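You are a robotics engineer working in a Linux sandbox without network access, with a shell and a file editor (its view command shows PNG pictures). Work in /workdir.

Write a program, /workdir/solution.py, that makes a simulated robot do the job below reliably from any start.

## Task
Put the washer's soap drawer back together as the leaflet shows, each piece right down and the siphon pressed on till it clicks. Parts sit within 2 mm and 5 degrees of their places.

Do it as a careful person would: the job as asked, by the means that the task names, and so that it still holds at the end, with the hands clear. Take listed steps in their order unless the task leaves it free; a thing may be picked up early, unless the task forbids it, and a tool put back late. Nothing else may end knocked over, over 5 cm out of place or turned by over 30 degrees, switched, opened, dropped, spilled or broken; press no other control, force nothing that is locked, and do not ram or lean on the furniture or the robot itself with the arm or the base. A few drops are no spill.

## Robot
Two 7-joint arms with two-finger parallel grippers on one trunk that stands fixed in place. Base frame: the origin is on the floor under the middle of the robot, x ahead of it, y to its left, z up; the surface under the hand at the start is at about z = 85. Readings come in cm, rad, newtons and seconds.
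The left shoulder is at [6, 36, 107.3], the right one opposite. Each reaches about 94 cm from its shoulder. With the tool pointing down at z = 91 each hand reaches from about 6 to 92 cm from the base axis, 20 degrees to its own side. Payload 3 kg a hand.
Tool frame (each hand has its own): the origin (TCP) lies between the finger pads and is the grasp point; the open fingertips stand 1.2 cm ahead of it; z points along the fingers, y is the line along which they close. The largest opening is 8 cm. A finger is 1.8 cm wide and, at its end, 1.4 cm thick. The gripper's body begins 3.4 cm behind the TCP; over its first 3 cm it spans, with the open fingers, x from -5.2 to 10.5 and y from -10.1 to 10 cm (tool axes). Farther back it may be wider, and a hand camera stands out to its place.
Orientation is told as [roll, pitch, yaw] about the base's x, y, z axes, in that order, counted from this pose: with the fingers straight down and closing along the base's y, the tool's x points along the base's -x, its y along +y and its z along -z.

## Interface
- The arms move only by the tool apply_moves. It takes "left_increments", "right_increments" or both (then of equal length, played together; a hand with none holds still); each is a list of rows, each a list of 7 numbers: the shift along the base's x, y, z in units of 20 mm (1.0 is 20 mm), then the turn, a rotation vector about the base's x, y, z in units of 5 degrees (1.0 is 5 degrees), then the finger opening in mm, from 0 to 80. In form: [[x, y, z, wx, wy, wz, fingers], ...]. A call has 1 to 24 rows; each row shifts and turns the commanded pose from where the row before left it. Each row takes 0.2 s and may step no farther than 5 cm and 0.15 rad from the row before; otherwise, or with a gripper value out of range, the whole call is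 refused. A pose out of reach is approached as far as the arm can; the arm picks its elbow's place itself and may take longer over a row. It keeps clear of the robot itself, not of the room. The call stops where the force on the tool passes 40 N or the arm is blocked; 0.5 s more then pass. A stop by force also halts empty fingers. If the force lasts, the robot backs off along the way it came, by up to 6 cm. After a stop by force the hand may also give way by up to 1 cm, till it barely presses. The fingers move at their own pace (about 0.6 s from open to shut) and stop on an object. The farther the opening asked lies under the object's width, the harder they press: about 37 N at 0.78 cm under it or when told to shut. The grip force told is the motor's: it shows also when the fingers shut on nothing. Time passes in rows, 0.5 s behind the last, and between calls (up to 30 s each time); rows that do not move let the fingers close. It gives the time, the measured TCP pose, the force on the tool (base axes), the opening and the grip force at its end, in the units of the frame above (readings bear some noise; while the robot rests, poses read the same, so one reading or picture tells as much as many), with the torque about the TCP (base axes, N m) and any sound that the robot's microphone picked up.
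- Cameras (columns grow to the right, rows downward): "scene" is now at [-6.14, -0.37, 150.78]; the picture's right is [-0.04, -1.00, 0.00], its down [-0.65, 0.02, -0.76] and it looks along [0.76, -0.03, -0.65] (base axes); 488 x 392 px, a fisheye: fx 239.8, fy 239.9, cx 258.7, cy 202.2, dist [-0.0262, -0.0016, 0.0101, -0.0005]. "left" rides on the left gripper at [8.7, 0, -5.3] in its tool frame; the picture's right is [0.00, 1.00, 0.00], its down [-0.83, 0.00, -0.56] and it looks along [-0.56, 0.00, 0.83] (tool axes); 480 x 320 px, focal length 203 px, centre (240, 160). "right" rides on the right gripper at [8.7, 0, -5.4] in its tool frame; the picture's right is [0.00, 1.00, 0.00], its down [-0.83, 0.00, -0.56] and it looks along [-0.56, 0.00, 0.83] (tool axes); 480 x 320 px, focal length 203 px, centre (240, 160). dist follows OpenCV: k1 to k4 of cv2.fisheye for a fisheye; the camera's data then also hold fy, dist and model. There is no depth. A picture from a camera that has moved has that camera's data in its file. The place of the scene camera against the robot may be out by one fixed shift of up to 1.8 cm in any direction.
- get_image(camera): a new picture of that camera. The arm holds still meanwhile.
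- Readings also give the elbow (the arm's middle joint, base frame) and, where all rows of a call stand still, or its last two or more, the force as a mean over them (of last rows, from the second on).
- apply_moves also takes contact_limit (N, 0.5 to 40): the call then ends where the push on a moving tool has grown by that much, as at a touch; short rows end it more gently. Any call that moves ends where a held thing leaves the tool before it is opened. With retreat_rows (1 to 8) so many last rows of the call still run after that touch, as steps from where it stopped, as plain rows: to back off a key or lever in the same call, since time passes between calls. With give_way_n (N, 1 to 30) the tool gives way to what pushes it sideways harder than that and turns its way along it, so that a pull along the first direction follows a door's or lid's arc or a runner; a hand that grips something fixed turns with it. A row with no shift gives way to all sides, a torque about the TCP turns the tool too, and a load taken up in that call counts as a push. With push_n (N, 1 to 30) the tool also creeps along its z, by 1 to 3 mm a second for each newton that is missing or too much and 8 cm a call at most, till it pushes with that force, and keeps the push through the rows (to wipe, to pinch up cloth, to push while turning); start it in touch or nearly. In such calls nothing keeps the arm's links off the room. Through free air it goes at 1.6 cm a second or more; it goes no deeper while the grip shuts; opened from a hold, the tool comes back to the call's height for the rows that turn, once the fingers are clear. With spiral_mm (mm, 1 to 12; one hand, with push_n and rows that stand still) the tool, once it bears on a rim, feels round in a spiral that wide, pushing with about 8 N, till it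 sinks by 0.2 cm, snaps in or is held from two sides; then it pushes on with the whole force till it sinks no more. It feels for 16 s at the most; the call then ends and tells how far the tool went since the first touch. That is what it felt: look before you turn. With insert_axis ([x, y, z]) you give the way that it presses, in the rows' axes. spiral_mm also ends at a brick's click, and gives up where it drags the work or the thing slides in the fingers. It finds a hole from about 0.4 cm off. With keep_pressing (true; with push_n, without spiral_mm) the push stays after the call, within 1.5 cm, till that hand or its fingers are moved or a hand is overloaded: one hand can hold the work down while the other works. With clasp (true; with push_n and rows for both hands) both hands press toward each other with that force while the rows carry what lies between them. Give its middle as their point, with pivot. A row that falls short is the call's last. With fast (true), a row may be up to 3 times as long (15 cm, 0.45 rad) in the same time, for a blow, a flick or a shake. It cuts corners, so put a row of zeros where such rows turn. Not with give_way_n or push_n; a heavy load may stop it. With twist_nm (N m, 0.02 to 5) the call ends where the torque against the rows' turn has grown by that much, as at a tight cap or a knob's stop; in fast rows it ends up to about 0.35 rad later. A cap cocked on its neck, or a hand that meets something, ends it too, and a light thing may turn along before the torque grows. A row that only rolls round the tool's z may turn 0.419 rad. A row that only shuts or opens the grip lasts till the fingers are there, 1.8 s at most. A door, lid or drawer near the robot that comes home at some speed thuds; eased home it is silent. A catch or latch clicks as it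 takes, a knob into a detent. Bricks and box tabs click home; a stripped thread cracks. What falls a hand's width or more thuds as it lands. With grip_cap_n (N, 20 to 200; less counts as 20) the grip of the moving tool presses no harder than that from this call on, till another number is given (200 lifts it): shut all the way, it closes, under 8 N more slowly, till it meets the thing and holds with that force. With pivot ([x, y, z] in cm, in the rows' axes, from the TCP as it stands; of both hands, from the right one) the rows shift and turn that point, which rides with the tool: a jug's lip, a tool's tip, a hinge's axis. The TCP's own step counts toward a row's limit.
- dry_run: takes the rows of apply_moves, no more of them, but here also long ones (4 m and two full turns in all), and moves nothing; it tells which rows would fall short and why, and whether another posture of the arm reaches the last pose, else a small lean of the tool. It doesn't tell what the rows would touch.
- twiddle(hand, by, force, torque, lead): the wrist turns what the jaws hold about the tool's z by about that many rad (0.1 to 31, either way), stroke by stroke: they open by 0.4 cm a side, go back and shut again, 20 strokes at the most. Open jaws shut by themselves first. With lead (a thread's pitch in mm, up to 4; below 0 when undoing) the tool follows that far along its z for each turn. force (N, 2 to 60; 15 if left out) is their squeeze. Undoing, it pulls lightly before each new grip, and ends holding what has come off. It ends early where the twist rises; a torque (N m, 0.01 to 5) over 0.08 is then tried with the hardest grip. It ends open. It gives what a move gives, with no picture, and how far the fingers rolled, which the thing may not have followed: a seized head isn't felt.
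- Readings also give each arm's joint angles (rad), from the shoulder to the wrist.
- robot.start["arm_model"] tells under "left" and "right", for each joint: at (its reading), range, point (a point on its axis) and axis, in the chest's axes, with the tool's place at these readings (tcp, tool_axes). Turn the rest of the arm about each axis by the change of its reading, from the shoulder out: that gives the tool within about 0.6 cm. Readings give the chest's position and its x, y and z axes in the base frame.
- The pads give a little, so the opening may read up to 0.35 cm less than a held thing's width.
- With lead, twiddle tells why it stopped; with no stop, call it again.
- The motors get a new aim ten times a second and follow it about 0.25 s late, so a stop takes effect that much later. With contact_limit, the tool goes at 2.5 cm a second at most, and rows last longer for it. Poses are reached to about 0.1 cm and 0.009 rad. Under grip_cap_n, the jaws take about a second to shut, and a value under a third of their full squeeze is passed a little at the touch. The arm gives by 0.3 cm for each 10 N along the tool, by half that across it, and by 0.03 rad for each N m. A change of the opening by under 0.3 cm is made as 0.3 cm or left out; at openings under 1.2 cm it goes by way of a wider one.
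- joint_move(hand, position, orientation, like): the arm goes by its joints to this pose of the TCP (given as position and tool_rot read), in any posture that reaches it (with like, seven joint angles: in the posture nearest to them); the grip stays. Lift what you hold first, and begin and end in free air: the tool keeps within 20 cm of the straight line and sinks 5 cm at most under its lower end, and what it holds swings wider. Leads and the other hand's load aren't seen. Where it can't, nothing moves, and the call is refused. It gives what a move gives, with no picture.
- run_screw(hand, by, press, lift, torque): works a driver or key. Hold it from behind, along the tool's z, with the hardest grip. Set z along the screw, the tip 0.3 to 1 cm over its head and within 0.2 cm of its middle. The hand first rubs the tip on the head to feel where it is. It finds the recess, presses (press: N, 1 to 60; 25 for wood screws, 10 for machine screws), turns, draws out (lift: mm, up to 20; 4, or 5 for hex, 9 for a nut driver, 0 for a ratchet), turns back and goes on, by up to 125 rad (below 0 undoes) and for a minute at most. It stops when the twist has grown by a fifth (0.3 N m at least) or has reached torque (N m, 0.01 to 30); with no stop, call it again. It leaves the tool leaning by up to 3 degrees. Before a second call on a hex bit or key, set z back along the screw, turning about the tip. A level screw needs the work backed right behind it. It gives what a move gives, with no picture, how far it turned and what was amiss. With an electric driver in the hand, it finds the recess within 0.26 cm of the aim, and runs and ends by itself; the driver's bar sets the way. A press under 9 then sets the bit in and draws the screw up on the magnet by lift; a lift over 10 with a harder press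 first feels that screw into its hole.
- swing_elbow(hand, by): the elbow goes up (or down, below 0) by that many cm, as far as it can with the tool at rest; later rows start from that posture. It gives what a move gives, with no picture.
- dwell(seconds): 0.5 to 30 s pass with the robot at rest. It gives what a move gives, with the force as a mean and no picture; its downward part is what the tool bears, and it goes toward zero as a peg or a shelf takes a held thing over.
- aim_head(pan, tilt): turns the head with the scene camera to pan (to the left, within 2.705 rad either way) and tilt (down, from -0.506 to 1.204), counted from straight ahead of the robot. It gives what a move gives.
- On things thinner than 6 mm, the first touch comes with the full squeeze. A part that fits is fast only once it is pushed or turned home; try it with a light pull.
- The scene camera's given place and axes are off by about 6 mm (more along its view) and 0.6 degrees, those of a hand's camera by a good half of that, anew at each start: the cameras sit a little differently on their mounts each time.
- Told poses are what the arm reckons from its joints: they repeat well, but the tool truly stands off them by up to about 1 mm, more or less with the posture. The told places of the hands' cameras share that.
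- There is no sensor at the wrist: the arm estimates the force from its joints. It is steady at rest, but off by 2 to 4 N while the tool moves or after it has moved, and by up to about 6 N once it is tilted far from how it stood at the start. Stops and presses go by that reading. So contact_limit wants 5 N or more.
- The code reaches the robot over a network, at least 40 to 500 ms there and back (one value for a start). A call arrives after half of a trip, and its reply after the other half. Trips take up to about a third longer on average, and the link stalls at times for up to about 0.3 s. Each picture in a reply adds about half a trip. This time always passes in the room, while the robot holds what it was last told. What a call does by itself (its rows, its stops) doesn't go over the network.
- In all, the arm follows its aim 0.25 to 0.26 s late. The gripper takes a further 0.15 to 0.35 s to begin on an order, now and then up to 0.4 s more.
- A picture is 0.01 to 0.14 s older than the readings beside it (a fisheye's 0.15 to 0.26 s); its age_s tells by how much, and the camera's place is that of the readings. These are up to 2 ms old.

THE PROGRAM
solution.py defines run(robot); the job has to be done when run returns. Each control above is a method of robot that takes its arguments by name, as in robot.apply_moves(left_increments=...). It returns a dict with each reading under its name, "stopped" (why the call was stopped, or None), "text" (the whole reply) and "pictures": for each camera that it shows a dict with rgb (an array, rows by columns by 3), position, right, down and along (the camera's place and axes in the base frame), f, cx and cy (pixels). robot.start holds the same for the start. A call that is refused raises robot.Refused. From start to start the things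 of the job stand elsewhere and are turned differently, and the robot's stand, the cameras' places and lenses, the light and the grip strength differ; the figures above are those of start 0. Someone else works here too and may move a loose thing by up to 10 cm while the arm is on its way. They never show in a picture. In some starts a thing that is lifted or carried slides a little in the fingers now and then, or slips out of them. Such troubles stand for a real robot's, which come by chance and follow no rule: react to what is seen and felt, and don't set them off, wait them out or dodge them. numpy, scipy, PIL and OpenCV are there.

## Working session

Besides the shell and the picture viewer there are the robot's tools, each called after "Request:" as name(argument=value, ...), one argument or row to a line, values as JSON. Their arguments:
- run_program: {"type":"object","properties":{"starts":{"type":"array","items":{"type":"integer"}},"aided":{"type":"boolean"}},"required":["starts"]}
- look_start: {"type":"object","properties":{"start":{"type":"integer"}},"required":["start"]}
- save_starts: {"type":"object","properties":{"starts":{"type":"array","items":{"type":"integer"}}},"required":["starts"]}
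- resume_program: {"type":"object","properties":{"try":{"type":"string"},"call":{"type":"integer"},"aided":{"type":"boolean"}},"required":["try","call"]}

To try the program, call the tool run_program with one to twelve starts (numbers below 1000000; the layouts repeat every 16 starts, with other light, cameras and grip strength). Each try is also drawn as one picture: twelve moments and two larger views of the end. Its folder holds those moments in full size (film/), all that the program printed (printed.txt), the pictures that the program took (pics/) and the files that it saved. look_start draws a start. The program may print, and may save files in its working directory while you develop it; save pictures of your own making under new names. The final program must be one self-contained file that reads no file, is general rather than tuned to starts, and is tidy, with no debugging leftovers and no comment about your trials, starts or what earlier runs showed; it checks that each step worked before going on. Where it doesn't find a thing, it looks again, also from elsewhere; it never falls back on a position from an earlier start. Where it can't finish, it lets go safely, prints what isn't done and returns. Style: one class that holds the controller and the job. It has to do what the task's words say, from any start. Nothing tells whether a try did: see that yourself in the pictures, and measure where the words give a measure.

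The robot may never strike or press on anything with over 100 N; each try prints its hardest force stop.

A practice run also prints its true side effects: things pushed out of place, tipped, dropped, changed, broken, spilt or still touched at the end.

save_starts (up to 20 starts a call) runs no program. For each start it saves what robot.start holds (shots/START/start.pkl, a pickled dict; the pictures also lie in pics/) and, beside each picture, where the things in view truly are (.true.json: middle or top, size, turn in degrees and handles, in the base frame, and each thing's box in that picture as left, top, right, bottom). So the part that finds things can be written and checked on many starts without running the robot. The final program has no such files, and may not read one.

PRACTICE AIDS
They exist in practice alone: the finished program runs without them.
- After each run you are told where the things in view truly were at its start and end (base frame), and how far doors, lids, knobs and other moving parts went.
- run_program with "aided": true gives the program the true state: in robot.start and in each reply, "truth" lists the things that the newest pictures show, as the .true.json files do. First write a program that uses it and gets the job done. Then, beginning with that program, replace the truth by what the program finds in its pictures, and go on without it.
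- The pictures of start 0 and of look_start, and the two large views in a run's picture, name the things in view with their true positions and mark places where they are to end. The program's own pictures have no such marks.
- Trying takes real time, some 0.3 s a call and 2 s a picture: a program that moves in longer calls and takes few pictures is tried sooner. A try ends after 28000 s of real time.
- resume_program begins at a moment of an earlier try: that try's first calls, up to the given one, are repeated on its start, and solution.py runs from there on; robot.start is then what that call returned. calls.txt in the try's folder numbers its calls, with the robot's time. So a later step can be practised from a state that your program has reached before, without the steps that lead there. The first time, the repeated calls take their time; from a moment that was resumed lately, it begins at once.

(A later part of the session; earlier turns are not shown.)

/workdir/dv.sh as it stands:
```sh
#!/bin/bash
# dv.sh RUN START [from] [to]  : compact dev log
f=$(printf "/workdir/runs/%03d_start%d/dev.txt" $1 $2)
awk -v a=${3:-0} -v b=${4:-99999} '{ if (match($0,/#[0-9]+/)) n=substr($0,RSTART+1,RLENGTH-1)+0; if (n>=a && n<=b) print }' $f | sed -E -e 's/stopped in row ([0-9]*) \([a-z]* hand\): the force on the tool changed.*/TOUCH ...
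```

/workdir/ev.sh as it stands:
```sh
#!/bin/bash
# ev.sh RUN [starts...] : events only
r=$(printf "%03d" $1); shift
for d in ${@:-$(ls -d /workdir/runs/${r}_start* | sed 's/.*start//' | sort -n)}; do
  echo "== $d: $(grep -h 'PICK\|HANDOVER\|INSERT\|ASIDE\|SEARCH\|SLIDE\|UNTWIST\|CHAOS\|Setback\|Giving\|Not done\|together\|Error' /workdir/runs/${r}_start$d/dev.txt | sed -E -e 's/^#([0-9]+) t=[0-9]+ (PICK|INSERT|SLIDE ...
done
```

Request:
run_program(
  starts=[22,28,33,13,29,45,39,38,12,6],
  aided=true,
)

```text
start 22: the program ran to its end; ended at 1626 s after 806 calls; force stops 0; side effects: none; picture: runs/019_start22/film.png
truly, at the start (base frame, cm): liquid gate middle [65.3, 11.5, 89.4], turned -90.0 degrees; drawer divider middle [73.8, 11.5, 89.4], turned -90.0 degrees; softener cover middle [68.2, -31.3, 87.3], turned -23.0 degrees; drawer front middle [75.7, 21.7, 89.6], turned 170.0 degrees; softener siphon middle [85.5, -17.4, 85.9], turned -129.0 degrees; laundry brush middle [66.0, 33.0, 87.1], turned -80.0 degrees; leaflet middle [86.7, 10.0, 99.7], turned -90.0 degrees; laundry soap bar middle [66.0, 50.0, 86.7], turned -75.0 degrees; soap drawer shell middle [70.5, -5.2, 88.6], turned -90.0 degrees; drawer kit board middle [70.5, -4.0, 86.2], turned -90.0 degrees; button blank middle [66.0, -53.0, 85.9], turned -90.0 degrees
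truly, at the end (base frame, cm): liquid gate middle [68.2, -8.5, 89.8], turned -90.0 degrees; drawer divider middle [73.5, -5.0, 89.8], turned -90.0 degrees; softener cover middle [73.6, -10.1, 91.7], turned -90.0 degrees; drawer front middle [70.5, 5.5, 89.8], turned -90.0 degrees; softener siphon middle [73.6, -12.2, 90.1], turned 157.0 degrees; laundry brush middle [66.0, 33.0, 87.1], turned -80.0 degrees; button blank middle [66.0, -53.0, 85.9], turned -90.0 degrees; laundry soap bar middle [66.0, 50.0, 86.7], turned -75.0 degrees; button blank middle [66.0, -57.0, 85.9], turned -90.0 degrees; button tray middle [68.0, -57.0, 86.2], turned -90.0 degrees; button blank middle [66.0, -61.0, 85.9], turned -90.0 degrees; belt buckle middle [70.5, -54.0, 85.7], turned -90.0 degrees; belt buckle middle [70.5, -60.0, 85.7], turned -90.0 degrees; ink pad middle [66.5, -73.0, 85.8], turned -90.0 degrees; plastic jug middle [68.0, 65.9, 91.3], turned 90.0 degrees
truly, parts that move: laundry scale tare button slides from 0 (shut) to 2 (open) mm: -0 at the start, -0 to -0 on the way, -0 at the end; button press lever turns from 0 (shut) to 45 (open) degrees: -0 at the start, -0 to -0 on the way, -0 at the end; press ram slides from 0 (shut) to 52 (open) mm: -0 at the start, -0 to -0 on the way, -0 at the end; ultrasonic timer turns from 0 (shut) to 270 (open) degrees: 0 at the start, 0 to 0 on the way, 0 at the end; sealer arm turns from -28 (shut) to 0 (open) degrees: -28 at the start, -28 to -28 on the way, -28 at the end; printer switch turns from 0 (shut) to 50 (open) degrees: -0 at the start, -0 to -0 on the way, -0 at the end; till drawer slides from 0 (shut) to 140 (open) mm: 0 at the start, 0 to 0 on the way, 0 at the end; till key 1 slides from 0 (shut) to 3 (open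) mm: -0 at the start, -0 to -0 on the way, -0 at the end
[119] Setback: the divider has slipped out of the fingers.
[566] Setback: the siphon has slipped out of the fingers.
[743] Setback: the front has not gone home.
[806] The drawer is back together.
[806] cpu 295 calls 806 pictures 123

start 28: the program ran to its end; ended at 823 s after 443 calls; force stops 0; side effects: none; picture: runs/019_start28/film.png
truly, at the start (base frame, cm): liquid gate middle [60.3, 11.5, 89.4], turned -90.0 degrees; drawer divider middle [68.8, 11.5, 89.4], turned -90.0 degrees; softener cover middle [62.3, -30.1, 87.3], turned 41.0 degrees; drawer front middle [65.4, 8.4, 89.6], turned -94.0 degrees; softener siphon middle [71.5, -18.6, 87.0], turned -130.0 degrees; laundry brush middle [61.0, 33.0, 87.1], turned -80.0 degrees; leaflet middle [81.7, 10.0, 99.7], turned -90.0 degrees; print key middle [91.0, 37.0, 95.7], slid to -0.0 (shut 0.0, open 0.3); soap drawer shell middle [65.5, -5.2, 88.6], turned -90.0 degrees; laundry soap bar middle [61.0, 50.0, 86.7], turned -75.0 degrees; button press lever middle [89.3, -20.1, 114.2], turned to -0.0 degrees (shut 0.0, open 45.0); drawer kit board middle [65.5, -4.0, 86.2], turned -90.0 degrees
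truly, at the end (base frame, cm): liquid gate middle [63.3, -8.6, 89.8], turned 90.0 degrees; drawer divider middle [68.6, -5.0, 89.8], turned -90.0 degrees; softener cover middle [68.6, -10.1, 91.7], turned -90.0 degrees; drawer front middle [65.6, 5.5, 89.8], turned -90.0 degrees; softener siphon middle [68.6, -12.2, 90.1], turned -36.0 degrees; laundry brush middle [61.0, 33.0, 87.1], turned -80.0 degrees; button blank middle [61.0, -53.0, 85.9], turned -90.0 degrees; button blank middle [61.0, -57.0, 85.9], turned -90.0 degrees; laundry soap bar middle [61.0, 50.0, 86.7], turned -75.0 degrees; button tray middle [63.0, -57.0, 86.2], turned -90.0 degrees; button blank middle [61.0, -61.0, 85.9], turned -90.0 degrees; belt buckle middle [65.5, -54.0, 85.7], turned -90.0 degrees; belt buckle middle [65.5, -60.0, 85.7], turned -90.0 degrees; ink pad middle [61.5, -73.0, 85.8], turned -90.0 degrees; plastic jug middle [63.0, 65.9, 91.3], turned 90.0 degrees; ultrasonic timer middle [85.7, -41.5, 89.6], turned to 0.0 degrees (shut 0.0, open 270.0)
truly, parts that move: print key slides from 0 (shut) to 3 (open) mm: -0 at the start, -0 to -0 on the way, -0 at the end; button press lever turns from 0 (shut) to 45 (open) degrees: -0 at the start, -0 to -0 on the way, -0 at the end; laundry scale tare button slides from 0 (shut) to 2 (open) mm: -0 at the start, -0 to -0 on the way, -0 at the end; press ram slides from 0 (shut) to 52 (open) mm: -0 at the start, -0 to -0 on the way, -0 at the end; ultrasonic timer turns from 0 (shut) to 270 (open) degrees: 0 at the start, 0 to 0 on the way, 0 at the end; sealer arm turns from -28 (shut) to 0 (open) degrees: -28 at the start, -28 to -28 on the way, -28 at the end
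[252] Setback: the siphon has slipped out of the fingers.
[443] The drawer is back together.
[443] cpu 83 calls 443 pictures 60

start 33: the program ran to its end; ended at 1457 s after 790 calls; force stops 0; side effects: none; picture: runs/019_start33/film.png
truly, at the start (base frame, cm): liquid gate middle [75.3, 21.5, 89.4], turned -90.0 degrees; drawer divider middle [83.8, 21.5, 89.4], turned -90.0 degrees; softener cover middle [75.2, -11.9, 87.3], turned -46.0 degrees; drawer front middle [81.3, 28.7, 89.6], turned -49.0 degrees; softener siphon middle [81.5, -20.8, 87.0], turned 6.0 degrees; soap drawer shell middle [80.5, 4.8, 88.6], turned -90.0 degrees; drawer kit board middle [80.5, 6.0, 86.2], turned -90.0 degrees; button blank middle [76.0, -43.0, 85.9], turned -90.0 degrees; press ram middle [105.0, -7.0, 99.8], slid to -0.0 (shut 0.0, open 5.2); belt buckle middle [80.5, -44.0, 85.7], turned -90.0 degrees; button blank middle [76.0, -47.0, 85.9], turned -90.0 degrees; laundry brush middle [76.0, 43.0, 87.1], turned -80.0 degrees; button tray middle [78.0, -47.0, 86.2], turned -90.0 degrees; ultrasonic timer middle [100.7, -31.5, 89.6], turned to 0.0 degrees (shut 0.0, open 270.0)
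truly, at the end (base frame, cm): liquid gate middle [77.6, 1.0, 89.8], turned -87.0 degrees; drawer divider middle [82.8, 4.7, 89.8], turned 92.0 degrees; softener cover middle [83.0, -0.4, 91.7], turned -88.0 degrees; drawer front middle [79.4, 15.1, 89.8], turned -88.0 degrees; softener siphon middle [83.1, -2.5, 90.1], turned 135.0 degrees; laundry brush middle [76.0, 43.0, 87.1], turned -80.0 degrees; button blank middle [76.0, -43.0, 85.9], turned -90.0 degrees; laundry soap bar middle [76.0, 60.0, 86.7], turned -75.0 degrees; button blank middle [76.0, -47.0, 85.9], turned -90.0 degrees; button blank middle [76.0, -51.0, 85.9], turned -90.0 degrees; button tray middle [78.0, -47.0, 86.2], turned -90.0 degrees; belt buckle middle [80.5, -44.0, 85.7], turned -90.0 degrees; belt buckle middle [80.5, -50.0, 85.7], turned -90.0 degrees; ink pad middle [76.5, -63.0, 85.8], turned -90.0 degrees; plastic jug middle [78.0, 75.9, 91.3], turned 90.0 degrees
truly, parts that move: press ram slides from 0 (shut) to 52 (open) mm: -0 at the start, -0 to -0 on the way, -0 at the end; ultrasonic timer turns from 0 (shut) to 270 (open) degrees: 0 at the start, 0 to 0 on the way, 0 at the end; button press lever turns from 0 (shut) to 45 (open) degrees: -0 at the start, -0 to -0 on the way, -0 at the end; sealer arm turns from -28 (shut) to 0 (open) degrees: -28 at the start, -28 to -28 on the way, -28 at the end; print key slides from 0 (shut) to 3 (open) mm: -0 at the start, -0 to -0 on the way, -0 at the end; printer switch turns from 0 (shut) to 50 (open) degrees: -0 at the start, -0 to -0 on the way, -0 at the end; till drawer slides from 0 (shut) to 140 (open) mm: 0 at the start, 0 to 0 on the way, 0 at the end
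[74] Setback: the gate has slipped out of the fingers.
[103] Setback: the fingers missed the gate.
[270] Setback: the divider has slipped out of the fingers.
[306] Setback: the front has slipped out of the fingers.
[369] Setback: the fingers missed the divider.
[466] Setback: the siphon has slipped out of the fingers.
[608] Setback: the cover has slipped out of the fingers.
[731] Setback: the front has not gone home.
[759] Setback: the drawer's shell was not where it had been.
[790] The drawer is back together.
[790] cpu 165 calls 790 pictures 115

start 13: the program ran to its end; ended at 609 s after 323 calls; force stops 0; side effects: none; picture: runs/019_start13/film.png
truly, at the start (base frame, cm): liquid gate middle [60.3, 11.5, 89.4], turned -90.0 degrees; drawer divider middle [68.8, 11.5, 89.4], turned -90.0 degrees; softener cover middle [58.2, -26.2, 87.3], turned 95.0 degrees; drawer front middle [69.3, 23.5, 89.6], turned 6.0 degrees; softener siphon middle [74.6, -14.2, 87.0], turned -18.0 degrees; leaflet middle [81.7, 10.0, 99.7], turned -90.0 degrees; soap drawer shell middle [65.5, -5.2, 88.6], turned -90.0 degrees; laundry brush middle [61.0, 33.0, 87.1], turned -80.0 degrees; button press lever middle [89.3, -20.1, 114.2], turned to -0.0 degrees (shut 0.0, open 45.0); drawer kit board middle [65.5, -4.0, 86.2], turned -90.0 degrees; print key middle [91.0, 37.0, 95.7], slid to -0.0 (shut 0.0, open 0.3); press ram middle [90.0, -17.0, 99.8], slid to -0.0 (shut 0.0, open 5.2); laundry soap bar middle [61.0, 50.0, 86.7], turned -75.0 degrees
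truly, at the end (base frame, cm): liquid gate middle [63.2, -8.7, 89.8], turned -90.0 degrees; drawer divider middle [68.6, -5.1, 89.8], turned -89.0 degrees; softener cover middle [68.6, -10.3, 91.7], turned -90.0 degrees; drawer front middle [65.6, 5.3, 89.8], turned -90.0 degrees; softener siphon middle [68.6, -12.4, 90.1], turned 154.0 degrees; laundry brush middle [61.0, 33.0, 87.1], turned -80.0 degrees; button blank middle [61.0, -53.0, 85.9], turned -90.0 degrees; laundry soap bar middle [61.0, 50.0, 86.7], turned -75.0 degrees; button blank middle [61.0, -57.0, 85.9], turned -90.0 degrees; button tray middle [63.0, -57.0, 86.2], turned -90.0 degrees; button blank middle [61.0, -61.0, 85.9], turned -90.0 degrees; belt buckle middle [65.5, -54.0, 85.7], turned -90.0 degrees; belt buckle middle [65.5, -60.0, 85.7], turned -90.0 degrees; ink pad middle [61.5, -73.0, 85.8], turned -90.0 degrees; plastic jug middle [63.0, 65.9, 91.3], turned 90.0 degrees; ultrasonic timer middle [85.7, -41.5, 89.6], turned to 0.0 degrees (shut 0.0, open 270.0)
truly, parts that move: button press lever turns from 0 (shut) to 45 (open) degrees: -0 at the start, -0 to -0 on the way, -0 at the end; print key slides from 0 (shut) to 3 (open) mm: -0 at the start, -0 to -0 on the way, -0 at the end; press ram slides from 0 (shut) to 52 (open) mm: -0 at the start, -0 to -0 on the way, -0 at the end; laundry scale tare button slides from 0 (shut) to 2 (open) mm: -0 at the start, -0 to -0 on the way, -0 at the end; ultrasonic timer turns from 0 (shut) to 270 (open) degrees: 0 at the start, 0 to 0 on the way, 0 at the end; sealer arm turns from -28 (shut) to 0 (open) degrees: -28 at the start, -28 to -28 on the way, -28 at the end
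[323] The drawer is back together.
[323] cpu 58 calls 323 pictures 50

start 29: the program ran to its end; ended at 1124 s after 511 calls; force stops 0; side effects: none; picture: runs/019_start29/film.png
truly, at the start (base frame, cm): liquid gate middle [60.3, 11.5, 89.4], turned -90.0 degrees; drawer divider middle [68.8, 11.5, 89.4], turned -90.0 degrees; softener cover middle [58.2, -26.2, 87.3], turned 95.0 degrees; drawer front middle [69.3, 23.5, 89.6], turned 6.0 degrees; softener siphon middle [74.6, -14.2, 87.0], turned -18.0 degrees; button press lever middle [89.3, -20.1, 114.2], turned to -0.0 degrees (shut 0.0, open 45.0); laundry brush middle [61.0, 33.0, 87.1], turned -80.0 degrees; leaflet middle [81.7, 10.0, 99.7], turned -90.0 degrees; press ram middle [90.0, -17.0, 99.8], slid to -0.0 (shut 0.0, open 5.2); laundry soap bar middle [61.0, 50.0, 86.7], turned -75.0 degrees; soap drawer shell middle [65.5, -5.2, 88.6], turned -90.0 degrees; drawer kit board middle [65.5, -4.0, 86.2], turned -90.0 degrees; print key middle [91.0, 37.0, 95.7], slid to -0.0 (shut 0.0, open 0.3); button blank middle [61.0, -53.0, 85.9], turned -90.0 degrees; ultrasonic timer middle [85.7, -41.5, 89.6], turned to 0.0 degrees (shut 0.0, open 270.0); printer switch middle [91.3, 43.0, 96.5], turned to -0.0 degrees (shut 0.0, open 50.0)
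truly, at the end (base frame, cm): liquid gate middle [63.1, -8.7, 89.8], turned -90.0 degrees; drawer divider middle [68.4, 1.0, 86.6], turned -88.0 degrees; softener cover middle [58.2, -26.2, 87.3], turned 95.0 degrees; drawer front middle [69.3, 23.5, 89.6], turned 6.0 degrees; softener siphon middle [74.8, -14.3, 87.0], turned -27.0 degrees; laundry brush middle [61.0, 33.0, 87.1], turned -80.0 degrees; button blank middle [61.0, -53.0, 85.9], turned -90.0 degrees; laundry soap bar middle [61.0, 50.0, 86.7], turned -75.0 degrees; button blank middle [61.0, -57.0, 85.9], turned -90.0 degrees; button tray middle [63.0, -57.0, 86.2], turned -90.0 degrees; button blank middle [61.0, -61.0, 85.9], turned -90.0 degrees; belt buckle middle [65.5, -54.0, 85.7], turned -90.0 degrees; belt buckle middle [65.5, -60.0, 85.7], turned -90.0 degrees; ink pad middle [61.5, -73.0, 85.8], turned -90.0 degrees; plastic jug middle [63.0, 65.9, 91.3], turned 90.0 degrees; ultrasonic timer middle [85.7, -41.5, 89.6], turned to 0.0 degrees (shut 0.0, open 270.0)
truly, parts that move: button press lever turns from 0 (shut) to 45 (open) degrees: -0 at the start, -0 to -0 on the way, -0 at the end; press ram slides from 0 (shut) to 52 (open) mm: -0 at the start, -0 to -0 on the way, -0 at the end; print key slides from 0 (shut) to 3 (open) mm: -0 at the start, -0 to -0 on the way, -0 at the end; ultrasonic timer turns from 0 (shut) to 270 (open) degrees: 0 at the start, 0 to 0 on the way, 0 at the end; printer switch turns from 0 (shut) to 50 (open) degrees: -0 at the start, -0 to -0 on the way, -0 at the end; laundry scale tare button slides from 0 (shut) to 2 (open) mm: -0 at the start, -0 to -0 on the way, -0 at the end; sealer arm turns from -28 (shut) to 0 (open) degrees: -28 at the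 start, -28 to -28 on the way, -28 at the end
[118] Setback: the divider has slipped out of the fingers.
[171] Setback: not where it was: divider.
[260] Setback: there is no way to take the divider.
[509] Giving up: there is no way to take the divider.
[511] Not done: divider, siphon, cover, front.
[511] cpu 405 calls 511 pictures 114

start 45: the program ran to its end; ended at 633 s after 338 calls; force stops 0; side effects: none; picture: runs/019_start45/film.png
truly, at the start (base frame, cm): liquid gate middle [60.3, 11.5, 89.4], turned -90.0 degrees; drawer divider middle [68.8, 11.5, 89.4], turned -90.0 degrees; softener cover middle [58.2, -26.2, 87.3], turned 95.0 degrees; drawer front middle [69.3, 23.4, 89.6], turned 6.0 degrees; softener siphon middle [74.6, -14.2, 87.0], turned -18.0 degrees; soap drawer shell middle [65.5, -5.2, 88.6], turned -90.0 degrees; laundry brush middle [61.0, 33.0, 87.1], turned -80.0 degrees; leaflet middle [81.7, 10.0, 99.7], turned -90.0 degrees; drawer kit board middle [65.5, -4.0, 86.2], turned -90.0 degrees; button press lever middle [89.3, -20.1, 114.2], turned to -0.0 degrees (shut 0.0, open 45.0); button blank middle [61.0, -53.0, 85.9], turned -90.0 degrees
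truly, at the end (base frame, cm): liquid gate middle [63.3, -8.8, 89.8], turned -90.0 degrees; drawer divider middle [68.6, -5.2, 89.8], turned -90.0 degrees; softener cover middle [68.6, -10.4, 91.7], turned -90.0 degrees; drawer front middle [65.6, 5.3, 89.8], turned -90.0 degrees; softener siphon middle [68.6, -12.4, 90.1], turned -177.0 degrees; laundry brush middle [61.0, 33.0, 87.1], turned -80.0 degrees; button blank middle [61.0, -53.0, 85.9], turned -90.0 degrees; laundry soap bar middle [61.0, 50.0, 86.7], turned -75.0 degrees; button blank middle [61.0, -57.0, 85.9], turned -90.0 degrees; button tray middle [63.0, -57.0, 86.2], turned -90.0 degrees; button blank middle [61.0, -61.0, 85.9], turned -90.0 degrees; belt buckle middle [65.5, -54.0, 85.7], turned -90.0 degrees; belt buckle middle [65.5, -60.0, 85.7], turned -90.0 degrees; ink pad middle [61.5, -73.0, 85.8], turned -90.0 degrees; plastic jug middle [63.0, 65.9, 91.3], turned 90.0 degrees; ultrasonic timer middle [85.7, -41.5, 89.6], turned to 0.0 degrees (shut 0.0, open 270.0)
truly, parts that move: button press lever turns from 0 (shut) to 45 (open) degrees: -0 at the start, -0 to -0 on the way, -0 at the end; laundry scale tare button slides from 0 (shut) to 2 (open) mm: -0 at the start, -0 to -0 on the way, -0 at the end; press ram slides from 0 (shut) to 52 (open) mm: -0 at the start, -0 to -0 on the way, -0 at the end; ultrasonic timer turns from 0 (shut) to 270 (open) degrees: 0 at the start, 0 to 0 on the way, 0 at the end; till key 1 slides from 0 (shut) to 3 (open) mm: -0 at the start, -0 to -0 on the way, -0 at the end; sealer arm turns from -28 (shut) to 0 (open) degrees: -28 at the start, -28 to -28 on the way, -28 at the end; printer switch turns from 0 (shut) to 50 (open) degrees: -0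 at the start, -0 to -0 on the way, -0 at the end
[124] Setback: the divider has slipped out of the fingers.
[205] Setback: the left hand has no free way.
[338] The drawer is back together.
[338] cpu 66 calls 338 pictures 54

start 39: the program ran to its end; ended at 841 s after 407 calls; force stops 0; side effects: none; picture: runs/019_start39/film.png
truly, at the start (base frame, cm): liquid gate middle [65.3, 16.5, 89.4], turned -90.0 degrees; drawer divider middle [73.8, 16.5, 89.4], turned -90.0 degrees; softener cover middle [72.5, -20.5, 87.3], turned 12.0 degrees; drawer front middle [64.1, 23.8, 89.6], turned 124.0 degrees; softener siphon middle [82.1, -19.3, 86.4], turned 116.0 degrees; laundry brush middle [66.0, 38.0, 87.1], turned -80.0 degrees; button press lever middle [94.3, -15.1, 114.2], turned to -0.0 degrees (shut 0.0, open 45.0); leaflet middle [86.7, 15.0, 99.7], turned -90.0 degrees; soap drawer shell middle [70.5, -0.2, 88.6], turned -90.0 degrees; button blank middle [66.0, -48.0, 85.9], turned -90.0 degrees
truly, at the end (base frame, cm): liquid gate middle [68.3, -3.8, 89.8], turned -89.0 degrees; drawer divider middle [73.6, -0.3, 89.8], turned -89.0 degrees; softener cover middle [73.7, -5.4, 91.7], turned -90.0 degrees; drawer front middle [70.5, 10.2, 89.8], turned -90.0 degrees; softener siphon middle [73.7, -7.4, 90.1], turned 127.0 degrees; laundry brush middle [66.0, 38.0, 87.1], turned -80.0 degrees; button blank middle [66.0, -48.0, 85.9], turned -90.0 degrees; laundry soap bar middle [66.0, 55.0, 86.7], turned -75.0 degrees; button blank middle [66.0, -52.0, 85.9], turned -90.0 degrees; button tray middle [68.0, -52.0, 86.2], turned -90.0 degrees; button blank middle [66.0, -56.0, 85.9], turned -90.0 degrees; belt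 buckle middle [70.5, -49.0, 85.7], turned -90.0 degrees; belt buckle middle [70.5, -55.0, 85.7], turned -90.0 degrees; ink pad middle [66.5, -68.0, 85.8], turned -90.0 degrees; plastic jug middle [68.0, 70.9, 91.3], turned 90.0 degrees
truly, parts that move: button press lever turns from 0 (shut) to 45 (open) degrees: -0 at the start, -0 to -0 on the way, -0 at the end; laundry scale tare button slides from 0 (shut) to 2 (open) mm: -0 at the start, -0 to -0 on the way, -0 at the end; press ram slides from 0 (shut) to 52 (open) mm: -0 at the start, -0 to -0 on the way, -0 at the end; ultrasonic timer turns from 0 (shut) to 270 (open) degrees: 0 at the start, 0 to 0 on the way, 0 at the end; till key 2 slides from 0 (shut) to 3 (open) mm: -0 at the start, -0 to -0 on the way, -0 at the end; sealer arm turns from -28 (shut) to 0 (open) degrees: -28 at the start, -28 to -28 on the way, -28 at the end; printer switch turns from 0 (shut) to 50 (open) degrees: -0 at the start, -0 to -0 on the way, -0 at the end; till drawer slides from 0 (shut) to 140 (open) mm: 0 at the start, 0 to 0 on the way, 0 at the end
[161] Setback: the siphon has slipped out of the fingers.
[276] Setback: the cover has slipped out of the fingers.
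[347] Setback: the front has slipped out of the fingers.
[407] The drawer is back together.
[407] cpu 82 calls 407 pictures 65

start 38: the program ran to its end; ended at 884 s after 471 calls; force stops 0; side effects: none; picture: runs/019_start38/film.png
truly, at the start (base frame, cm): liquid gate middle [65.3, 11.5, 89.4], turned -90.0 degrees; drawer divider middle [73.8, 11.5, 89.4], turned -90.0 degrees; softener cover middle [68.2, -31.3, 87.3], turned -23.0 degrees; drawer front middle [75.7, 21.7, 89.6], turned 170.0 degrees; softener siphon middle [85.5, -17.4, 85.9], turned -129.0 degrees; laundry brush middle [66.0, 33.0, 87.1], turned -80.0 degrees; button press lever middle [94.3, -20.1, 114.2], turned to -0.0 degrees (shut 0.0, open 45.0); soap drawer shell middle [70.5, -5.2, 88.6], turned -90.0 degrees; leaflet middle [86.7, 10.0, 99.7], turned -90.0 degrees; drawer kit board middle [70.5, -4.0, 86.2], turned -90.0 degrees; laundry soap bar middle [66.0, 50.0, 86.7], turned -75.0 degrees; press ram middle [95.0, -17.0, 99.8], slid to -0.0 (shut 0.0, open 5.2); print key middle [96.0, 37.0, 95.7], slid to -0.0 (shut 0.0, open 0.3); button blank middle [66.0, -53.0, 85.9], turned -90.0 degrees; printer switch middle [96.3, 43.0, 96.5], turned to -0.0 degrees (shut 0.0, open 50.0); belt buckle middle [70.5, -54.0, 85.7], turned -90.0 degrees
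truly, at the end (base frame, cm): liquid gate middle [68.3, -8.6, 89.8], turned -89.0 degrees; drawer divider middle [73.6, -5.1, 89.8], turned -89.0 degrees; softener cover middle [73.7, -10.2, 91.7], turned -89.0 degrees; drawer front middle [70.5, 5.4, 89.8], turned -89.0 degrees; softener siphon middle [73.7, -12.3, 90.1], turned 94.0 degrees; laundry brush middle [66.0, 33.0, 87.1], turned -80.0 degrees; button blank middle [66.0, -53.0, 85.9], turned -90.0 degrees; laundry soap bar middle [66.0, 50.0, 86.7], turned -75.0 degrees; button blank middle [66.0, -57.0, 85.9], turned -90.0 degrees; button tray middle [68.0, -57.0, 86.2], turned -90.0 degrees; button blank middle [66.0, -61.0, 85.9], turned -90.0 degrees; belt buckle middle [70.5, -54.0, 85.7], turned -90.0 degrees; belt buckle middle [70.5, -60.0, 85.7], turned -90.0 degrees; ink pad middle [66.5, -73.0, 85.8], turned -90.0 degrees; plastic jug middle [68.0, 65.9, 91.3], turned 90.0 degrees
truly, parts that move: button press lever turns from 0 (shut) to 45 (open) degrees: -0 at the start, -0 to -0 on the way, -0 at the end; press ram slides from 0 (shut) to 52 (open) mm: -0 at the start, -0 to -0 on the way, -0 at the end; print key slides from 0 (shut) to 3 (open) mm: -0 at the start, -0 to -0 on the way, -0 at the end; printer switch turns from 0 (shut) to 50 (open) degrees: -0 at the start, -0 to -0 on the way, -0 at the end; ultrasonic timer turns from 0 (shut) to 270 (open) degrees: 0 at the start, 0 to 0 on the way, 0 at the end; laundry scale tare button slides from 0 (shut) to 2 (open) mm: -0 at the start, -0 to -0 on the way, -0 at the end; sealer arm turns from -28 (shut) to 0 (open) degrees: -28 at the start, -28 to -28 on the way, -28 at the end; till drawer slides from 0 (shut) to 140 (open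) mm: 0 at the start, 0 to 0 on the way, 0 at the end
[254] Setback: the fingers missed the siphon.
[471] The drawer is back together.
[471] cpu 140 calls 471 pictures 77

start 12: the program ran to its end; ended at 1108 s after 632 calls; force stops 0; side effects: none; picture: runs/019_start12/film.png
truly, at the start (base frame, cm): liquid gate middle [60.3, 11.5, 89.4], turned -90.0 degrees; drawer divider middle [68.8, 11.5, 89.4], turned -90.0 degrees; softener cover middle [62.3, -30.1, 87.3], turned 41.0 degrees; drawer front middle [65.4, 8.4, 89.6], turned -94.0 degrees; softener siphon middle [71.5, -18.6, 87.0], turned -130.0 degrees; laundry brush middle [61.0, 33.0, 87.1], turned -80.0 degrees; leaflet middle [81.7, 10.0, 99.7], turned -90.0 degrees; button press lever middle [89.3, -20.1, 114.2], turned to -0.0 degrees (shut 0.0, open 45.0); laundry soap bar middle [61.0, 50.0, 86.7], turned -75.0 degrees; button blank middle [61.0, -53.0, 85.9], turned -90.0 degrees; soap drawer shell middle [65.5, -5.2, 88.6], turned -90.0 degrees; print key middle [91.0, 37.0, 95.7], slid to -0.0 (shut 0.0, open 0.3); belt buckle middle [65.5, -54.0, 85.7], turned -90.0 degrees; press ram middle [90.0, -17.0, 99.8], slid to -0.0 (shut 0.0, open 5.2); button blank middle [61.0, -57.0, 85.9], turned -90.0 degrees; drawer kit board middle [65.5, -4.0, 86.2], turned -90.0 degrees
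truly, at the end (base frame, cm): liquid gate middle [63.1, -8.8, 89.8], turned -91.0 degrees; drawer divider middle [68.4, -5.3, 89.8], turned -90.0 degrees; softener cover middle [68.3, -10.4, 91.7], turned -91.0 degrees; drawer front middle [65.6, 5.2, 89.8], turned -91.0 degrees; softener siphon middle [68.3, -12.5, 90.1], turned -142.0 degrees; laundry brush middle [61.0, 33.0, 87.1], turned -80.0 degrees; button blank middle [61.0, -53.0, 85.9], turned -90.0 degrees; laundry soap bar middle [61.0, 50.0, 86.7], turned -75.0 degrees; button blank middle [61.0, -57.0, 85.9], turned -90.0 degrees; button tray middle [63.0, -57.0, 86.2], turned -90.0 degrees; button blank middle [61.0, -61.0, 85.9], turned -90.0 degrees; belt buckle middle [65.5, -54.0, 85.7], turned -90.0 degrees; belt buckle middle [65.5, -60.0, 85.7], turned -90.0 degrees; ink pad middle [61.5, -73.0, 85.8], turned -90.0 degrees; plastic jug middle [63.0, 65.9, 91.3], turned 90.0 degrees; ultrasonic timer middle [85.7, -41.5, 89.6], turned to 0.0 degrees (shut 0.0, open 270.0)
truly, parts that move: button press lever turns from 0 (shut) to 45 (open) degrees: -0 at the start, -0 to -0 on the way, -0 at the end; print key slides from 0 (shut) to 3 (open) mm: -0 at the start, -0 to -0 on the way, -0 at the end; press ram slides from 0 (shut) to 52 (open) mm: -0 at the start, -0 to -0 on the way, -0 at the end; ultrasonic timer turns from 0 (shut) to 270 (open) degrees: 0 at the start, 0 to 0 on the way, 0 at the end; laundry scale tare button slides from 0 (shut) to 2 (open) mm: -0 at the start, -0 to -0 on the way, -0 at the end; printer switch turns from 0 (shut) to 50 (open) degrees: -0 at the start, -0 to -0 on the way, -0 at the end; till key 2 slides from 0 (shut) to 3 (open) mm: -0 at the start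, -0 to -0 on the way, -0 at the end; sealer arm turns from -28 (shut) to 0 (open) degrees: -28 at the start, -28 to -28 on the way, -28 at the end
[75] Setback: the gate has slipped out of the fingers.
[174] Setback: the front has slipped out of the fingers.
[192] Setback: not where it was: divider.
[288] Setback: the siphon has slipped out of the fingers.
[403] Setback: the cover has slipped out of the fingers.
[528] Setback: the front has not gone home.
[632] The drawer is back together.
[632] cpu 130 calls 632 pictures 85

start 6: the program ran to its end; ended at 1512 s after 634 calls; force stops 0; side effects: none; picture: runs/019_start6/film.png
truly, at the start (base frame, cm): liquid gate middle [65.3, 11.5, 89.4], turned -90.0 degrees; drawer divider middle [73.8, 11.5, 89.4], turned -90.0 degrees; softener cover middle [68.2, -31.3, 87.3], turned -23.0 degrees; drawer front middle [75.7, 21.7, 89.6], turned 170.0 degrees; softener siphon middle [85.5, -17.4, 85.9], turned -129.0 degrees; laundry brush middle [66.0, 33.0, 87.1], turned -80.0 degrees; button press lever middle [94.3, -20.1, 114.2], turned to -0.0 degrees (shut 0.0, open 45.0); soap drawer shell middle [70.5, -5.2, 88.6], turned -90.0 degrees; button blank middle [66.0, -53.0, 85.9], turned -90.0 degrees; drawer kit board middle [70.5, -4.0, 86.2], turned -90.0 degrees
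truly, at the end (base frame, cm): liquid gate middle [68.2, -8.8, 89.8], turned -90.0 degrees; drawer divider middle [73.6, -5.2, 89.8], turned -89.0 degrees; softener cover middle [73.6, -10.4, 91.7], turned -90.0 degrees; drawer front middle [70.5, 5.2, 89.8], turned -90.0 degrees; softener siphon middle [73.6, -12.4, 90.1], turned 164.0 degrees; laundry brush middle [66.0, 33.0, 87.1], turned -80.0 degrees; button blank middle [66.0, -53.0, 85.9], turned -90.0 degrees; laundry soap bar middle [66.0, 50.0, 86.7], turned -75.0 degrees; button blank middle [66.0, -57.0, 85.9], turned -90.0 degrees; button tray middle [68.0, -57.0, 86.2], turned -90.0 degrees; button blank middle [66.0, -61.0, 85.9], turned -90.0 degrees; belt buckle middle [70.5, -54.0, 85.7], turned -90.0 degrees; belt buckle middle [70.5, -60.0, 85.7], turned -90.0 degrees; ink pad middle [66.5, -73.0, 85.8], turned -90.0 degrees; plastic jug middle [68.0, 65.9, 91.3], turned 90.0 degrees
truly, parts that move: button press lever turns from 0 (shut) to 45 (open) degrees: -0 at the start, -0 to -0 on the way, -0 at the end; press ram slides from 0 (shut) to 52 (open) mm: -0 at the start, -0 to -0 on the way, -0 at the end; ultrasonic timer turns from 0 (shut) to 270 (open) degrees: 0 at the start, 0 to 0 on the way, 0 at the end; sealer arm turns from -28 (shut) to 0 (open) degrees: -28 at the start, -28 to -28 on the way, -28 at the end; printer switch turns from 0 (shut) to 50 (open) degrees: -0 at the start, -0 to -0 on the way, -0 at the end; till drawer slides from 0 (shut) to 140 (open) mm: 0 at the start, 0 to 0 on the way, 0 at the end; sealer heat dial turns from 0 (shut) to 240 (open) degrees: 0 at the start, 0 to 0 on the way, 0 at the end; till key 1 slides from 0 (shut) to 3 (open) mm: -0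 at the start, -0 to -0 on the way, -0 at the end
[75] Setback: the gate has slipped out of the fingers.
[262] Setback: the siphon has slipped out of the fingers.
[471] Setback: the front has slipped out of the fingers.
[634] The drawer is back together.
[634] cpu 182 calls 634 pictures 98
```

```bash
cd /workdir && W=900 ./ev.sh 19
```

```text
== 6: 56Pgat-l 70Igat-l 72DROP-gat [-5.23 15.4 6.07] (gate slip) 75SEARCH 90Pgat-l 102Igat-l 133Pdiv-l 145Idiv-l 173SLIDE-sip-r 203SEARCH 216Psip-r 227HO 251UNTWIST 254Isip-l 259DROP-sip [-15.37 -3.98 9.9 ] (siphon slip) 262SEARCH 278Psip-l 293HO (siphon slip) 300SEARCH 317Psip-l 329HO 347UNTWIST 350Isip-r 390Pcov-r 403Icov-r 432Pfro-l 446Ifro-l (front slip) 471SEARCH 490SLIDE-fro-l 517SEARCH 530SLIDE-fro-l 556SEARCH 569Pfro-r 581HO 602Ifro-l DONE 
== 12: 56Pgat-l 71HO (gate slip) 75SEARCH 91Pgat-l 102HO 124UNTWIST 127Igat-r 157Pfro-l 171ASIDE (front slip) 174SEARCH 187Pdiv-l (not where it was: divider) 192SEARCH 207Pdiv-l 218Idiv-l 245Psip-r 260HO 281UNTWIST 284Isip-l (siphon slip) 288SEARCH 304Psip-r 318HO 337UNTWIST 340Isip-l 380Pcov-r 394Icov-r 400DROP-cov [ 2.97 -6.52 11.15] (cover slip) 403SEARCH 428Pfro-l 441UNTWIST 444DROP-fro [-13.36 35.93 25.78] (front slip) 447SEARCH 462Pfro-l 473Ifro-l (front has not gone home) 528UNTWIST 534Ifro-l (front has not gone home) 596Ifro-l DONE 
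== 13: 56Pgat-l 70Igat-l 101Pdiv-l 113Idiv-l 141Psip-r 157HO 179Isip-l 221Pcov-r 235UNTWIST 238Icov-r 273Pfro-l 287UNTWIST 290Ifro-l DONE 
== 22: 56Pgat-l 70Igat-l 101Pdiv-l 113Idiv-l 116DROP-div [ 3.33 13.47 11.74] (divider slip) 119SEARCH 134SLIDE-div-l 161SEARCH 174SLIDE-div-l 200SEARCH 213SLIDE-div-l 239SEARCH 252Pdiv-l 264ASIDE 272SEARCH 289UNTWIST 292Pdiv-r 306HO 324UNTWIST 327Idiv-l 356SLIDE-sip-r 388SEARCH 400SLIDE-sip-r 427SEARCH 441SLIDE-sip-r 471SEARCH 483SLIDE-sip-r 510SEARCH 523Psip-r 535HO 558Isip-l 563DROP-sip [ -3.96 -15.45 10.5 ] (siphon slip) 566SEARCH 586Psip-r 597Isip-r 630Pcov-r 642Icov-r 671Pfro-l 685UNTWIST 688Ifro-l (front has not gone home) 743Ifro-l DONE 
== 28: 56Pgat-l 71HO 94UNTWIST 97Igat-r 130Pfro-l 144ASIDE 152SEARCH 167Pdiv-l 179Idiv-l 206Psip-r 221HO 242UNTWIST 245Isip-l 249DROP-sip [-15.26 4.49 9.68] (siphon slip) 252SEARCH 268Psip-r 282HO 302Isip-l 339Pcov-r 353Icov-r 371UNTWIST 385Pfro-l 399Ifro-l DONE 
== 29: 56Pgat-l 70Igat-l 100Pdiv-l 112Idiv-l 115DROP-div [ 3.07 5.76 10.43] (divider slip) 118SEARCH 167Pdiv-l (not where it was: divider) 171SEARCH 254UNTWIST (there is no way to take the divider) 260SEARCH 323SLIDE-div-l 345SEARCH (there is no way to take the divider) 437SEARCH 472UNTWIST (there is no way to take the divider) 475SEARCH Giving up: there is no way to take the divider. Not done: divider, siphon, cover, front. 
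== 33: 55Pgat-l 68Igat-l 71DROP-gat [-9.91 15.6 6.91] (gate slip) 74SEARCH 90Pgat-l (fingers missed the gate) 103SEARCH 119Pgat-l 130HO (gate slip) 133SEARCH 149Pgat-l 161HO (gate slip) 164SEARCH 180Pgat-l 193HO 214Igat-r 246Pdiv-l 259UNTWIST 262Idiv-l 267DROP-div [ 3.3 15.03 10.44] (divider slip) 270UNTWIST 273SEARCH 288Pfro-l 300ASIDE 303DROP-fro [-0.97 22.76 7.15] (front slip) 306SEARCH 320Pfro-l 331ASIDE 338SEARCH 354Pdiv-l (fingers missed the divider) 369SEARCH 384Pdiv-l 396HO 418UNTWIST 421Idiv-r 452Psip-r 464HO (siphon slip) 466SEARCH 482Psip-r 494HO 514Isip-l 552Pcov-r 567ASIDE 574SEARCH 590Pcov-l 605UNTWIST (cover slip) 608UNTWIST 614SEARCH 626Pcov-l 641Icov-l 671Pfro-l 682Ifro-l (front has not gone home) 731Ifro-l (drawer's shell was not where it had been) 759Ifro-l DONE 
== 38: 56SEARCH 70Pgat-l 83Igat-l 114Pdiv-l 126Idiv-l 154SLIDE-sip-r 187SEARCH 201SLIDE-sip-r 230SEARCH 242Psip-r (fingers missed the siphon) 254SEARCH 271Psip-r 282HO 305Isip-l 346Pcov-r 361Icov-r 393Pfro-l 406Ifro-l DONE 
== 39: 55Pgat-l 68Igat-l 98Pdiv-l 110Idiv-l 140Psip-r 156HO (siphon slip) 161SEARCH 176Psip-r 188HO 209UNTWIST 212Isip-l 257Pcov-r 272Icov-r (cover slip) 276SEARCH 291Pcov-r 303Icov-r 332Pfro-l (front slip) 347SEARCH 363Pfro-l 374Ifro-l DONE 
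== 45: 56Pgat-l 70Igat-l 100Pdiv-l 112Idiv-l 121DROP-div [ 3.09 -1.13 9.15] (divider slip) 124SEARCH 166Psip-r 180HO 202Isip-l (left hand has no free way) 205UNTWIST 209Isip-l 245Pcov-r 259Icov-r 276UNTWIST 292Pfro-l 306Ifro-l DONE 
```

```bash
cd /workdir && ./dv.sh 19 22 685 780 | cut -c1-140 | head -70
```

```text
#685 t=1448 UNTWIST right [-134.19 33.58 125.88 139.52 -29.51 64.92 10.08]
 now [0.29 -16.9 -4.81 129.77 -1.38 66.98 -3.9] 265, -0.024, 1.169, -0.068] right_elbow: [4.69, -36.69, 139.9] chest position: [-0.01, -0.02
#688 t=1455 INSERT front left [70.44 5.73 93.31 0.09 0.12 0.55] 2.8 t0
 #699 fit 1x2 0.62 front y-89.4 t0.7 e [0.04 0.51 -0.27] y-89.0 t8
 #699 fit 1x2 0.62 front y-89.4 t1.4 e [0.03 0.53 -0.31] y-89.0 t8
 hold [-0.04 0.11 0.44] [0.29 -0.6 -0.13] | front y-89.2 t1.0 e [-0.03 0.54 -0.34] y-89.0 t8
 shell y-89.5 t0.0 e [0.02 0.23 -0.21] y-90.0 t0 0.82
 #702 fit 1x2 0.57 front y-89.5 t0.3 e [0.1 0.56 -0.33] y-90.0 t8
 #702 fit 30x2 0.57 front y-89.5 t0.5 e [0.11 0.56 -0.33] y-90.0 t8
 hold [0. 0.01 0.06] [0.33 -0.31 -0.28] | front y-89.4 t0.5 e [0.03 0.56 -0.38] y-90.0 t8
 shell y-89.5 t0.0 e [0. 0.21 -0.23] y-90.0 t0 0.84
 #705 left [70.34, 5.77, 98.45] F[-0.8, 0.6, 1.5] gap 1.59 TOUCH r6
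 #708 left [70.39, 5.56, 98.47] F[-0.8, 1.6, 2.2] gap 1.59 TOUCH r5
 #711 left [70.44, 5.85, 98.42] F[-1.0, 0.4, 2.3] gap 1.59 TOUCH r5
 #714 left [70.23, 5.69, 98.46] F[-0.2, 1.1, 1.1] gap 1.59 TOUCH r5
 #717 left [70.59, 5.77, 98.44] F[1.4, 0.1, -0.7] gap 1.59 TOUCH r5
 #720 left [70.19, 5.62, 98.45] F[1.1, 0.4, 3.1] gap 1.59 TOUCH r5
 #723 left [70.29, 5.85, 98.44] F[-1.0, 0.4, -0.6] gap 1.55 TOUCH r5
 #726 left [70.56, 5.64, 98.48] F[-0.3, -0.1, 0.0] gap 1.55 TOUCH r5
 #729 left [70.52, 5.83, 98.44] F[0.4, 1.5, 1.8] gap 1.55 TOUCH r5
 #732 left [70.35, 5.49, 98.49] F[0.9, 2.2, 0.5] gap 1.55 TOUCH r5
 #735 left [70.4, 5.96, 98.45] F[0.4, 2.0, 1.3] gap 1.55 TOUCH r5
 #738 left [70.11, 5.75, 98.46] F[2.1, 1.2, 0.7] gap 1.55 TOUCH r5
 #741 left [70.61, 5.73, 98.46] F[1.1, 0.5, 1.9] gap 1.55 TOUCH r4
#742 LOWERED False calls 39 off [0.25 -0.02 5.33]
Setback: the front has not gone home.
#743 t=1527 INSERT front left [70.39 5.73 93.76 0.62 1.1 0.08] 2.8 t0
 #753 fit 1x2 0.74 front y-89.5 t0.4 e [0.1 0.3 -0.24] y-90.0 t3
 hold [-0.03 0. -0.03] [0.17 0.05 -0.02] | front y-89.6 t0.4 e [0.02 0.31 -0.32] y-90.0 t3
 shell y-89.5 t0.0 e [0.01 0.2 -0.26] y-90.0 t0 0.82
 #756 left [70.42, 5.74, 98.47] F[-1.4, -0.8, 1.7] gap 1.55 TOUCH r6
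 #759 left [70.34, 5.6, 98.47] F[-1.6, 1.1, 1.6] gap 1.55 TOUCH r4
 #762 left [70.4, 5.84, 98.48] F[-0.7, 0.9, 0.1] gap 1.55 TOUCH r5
 #765 left [70.26, 5.67, 98.48] F[0.5, 0.3, 0.9] gap 1.55 TOUCH r5
 #768 left [70.5, 5.72, 98.48] F[-0.7, -0.8, 2.4] gap 1.55 TOUCH r5
 #771 left [70.14, 5.57, 98.49] F[0.7, 1.5, 0.8] gap 1.55 TOUCH r5
 #774 left [70.26, 5.82, 98.46] F[-0.7, -0.7, -0.4] gap 1.55 TOUCH r5
 #777 left [70.5, 5.6, 98.49] F[-0.4, 0.3, 1.9] gap 1.55 TOUCH r4
 #780 left [70.62, 5.82, 98.48] F[0.0, 0.3, 1.5] gap 1.55 TOUCH r4
```

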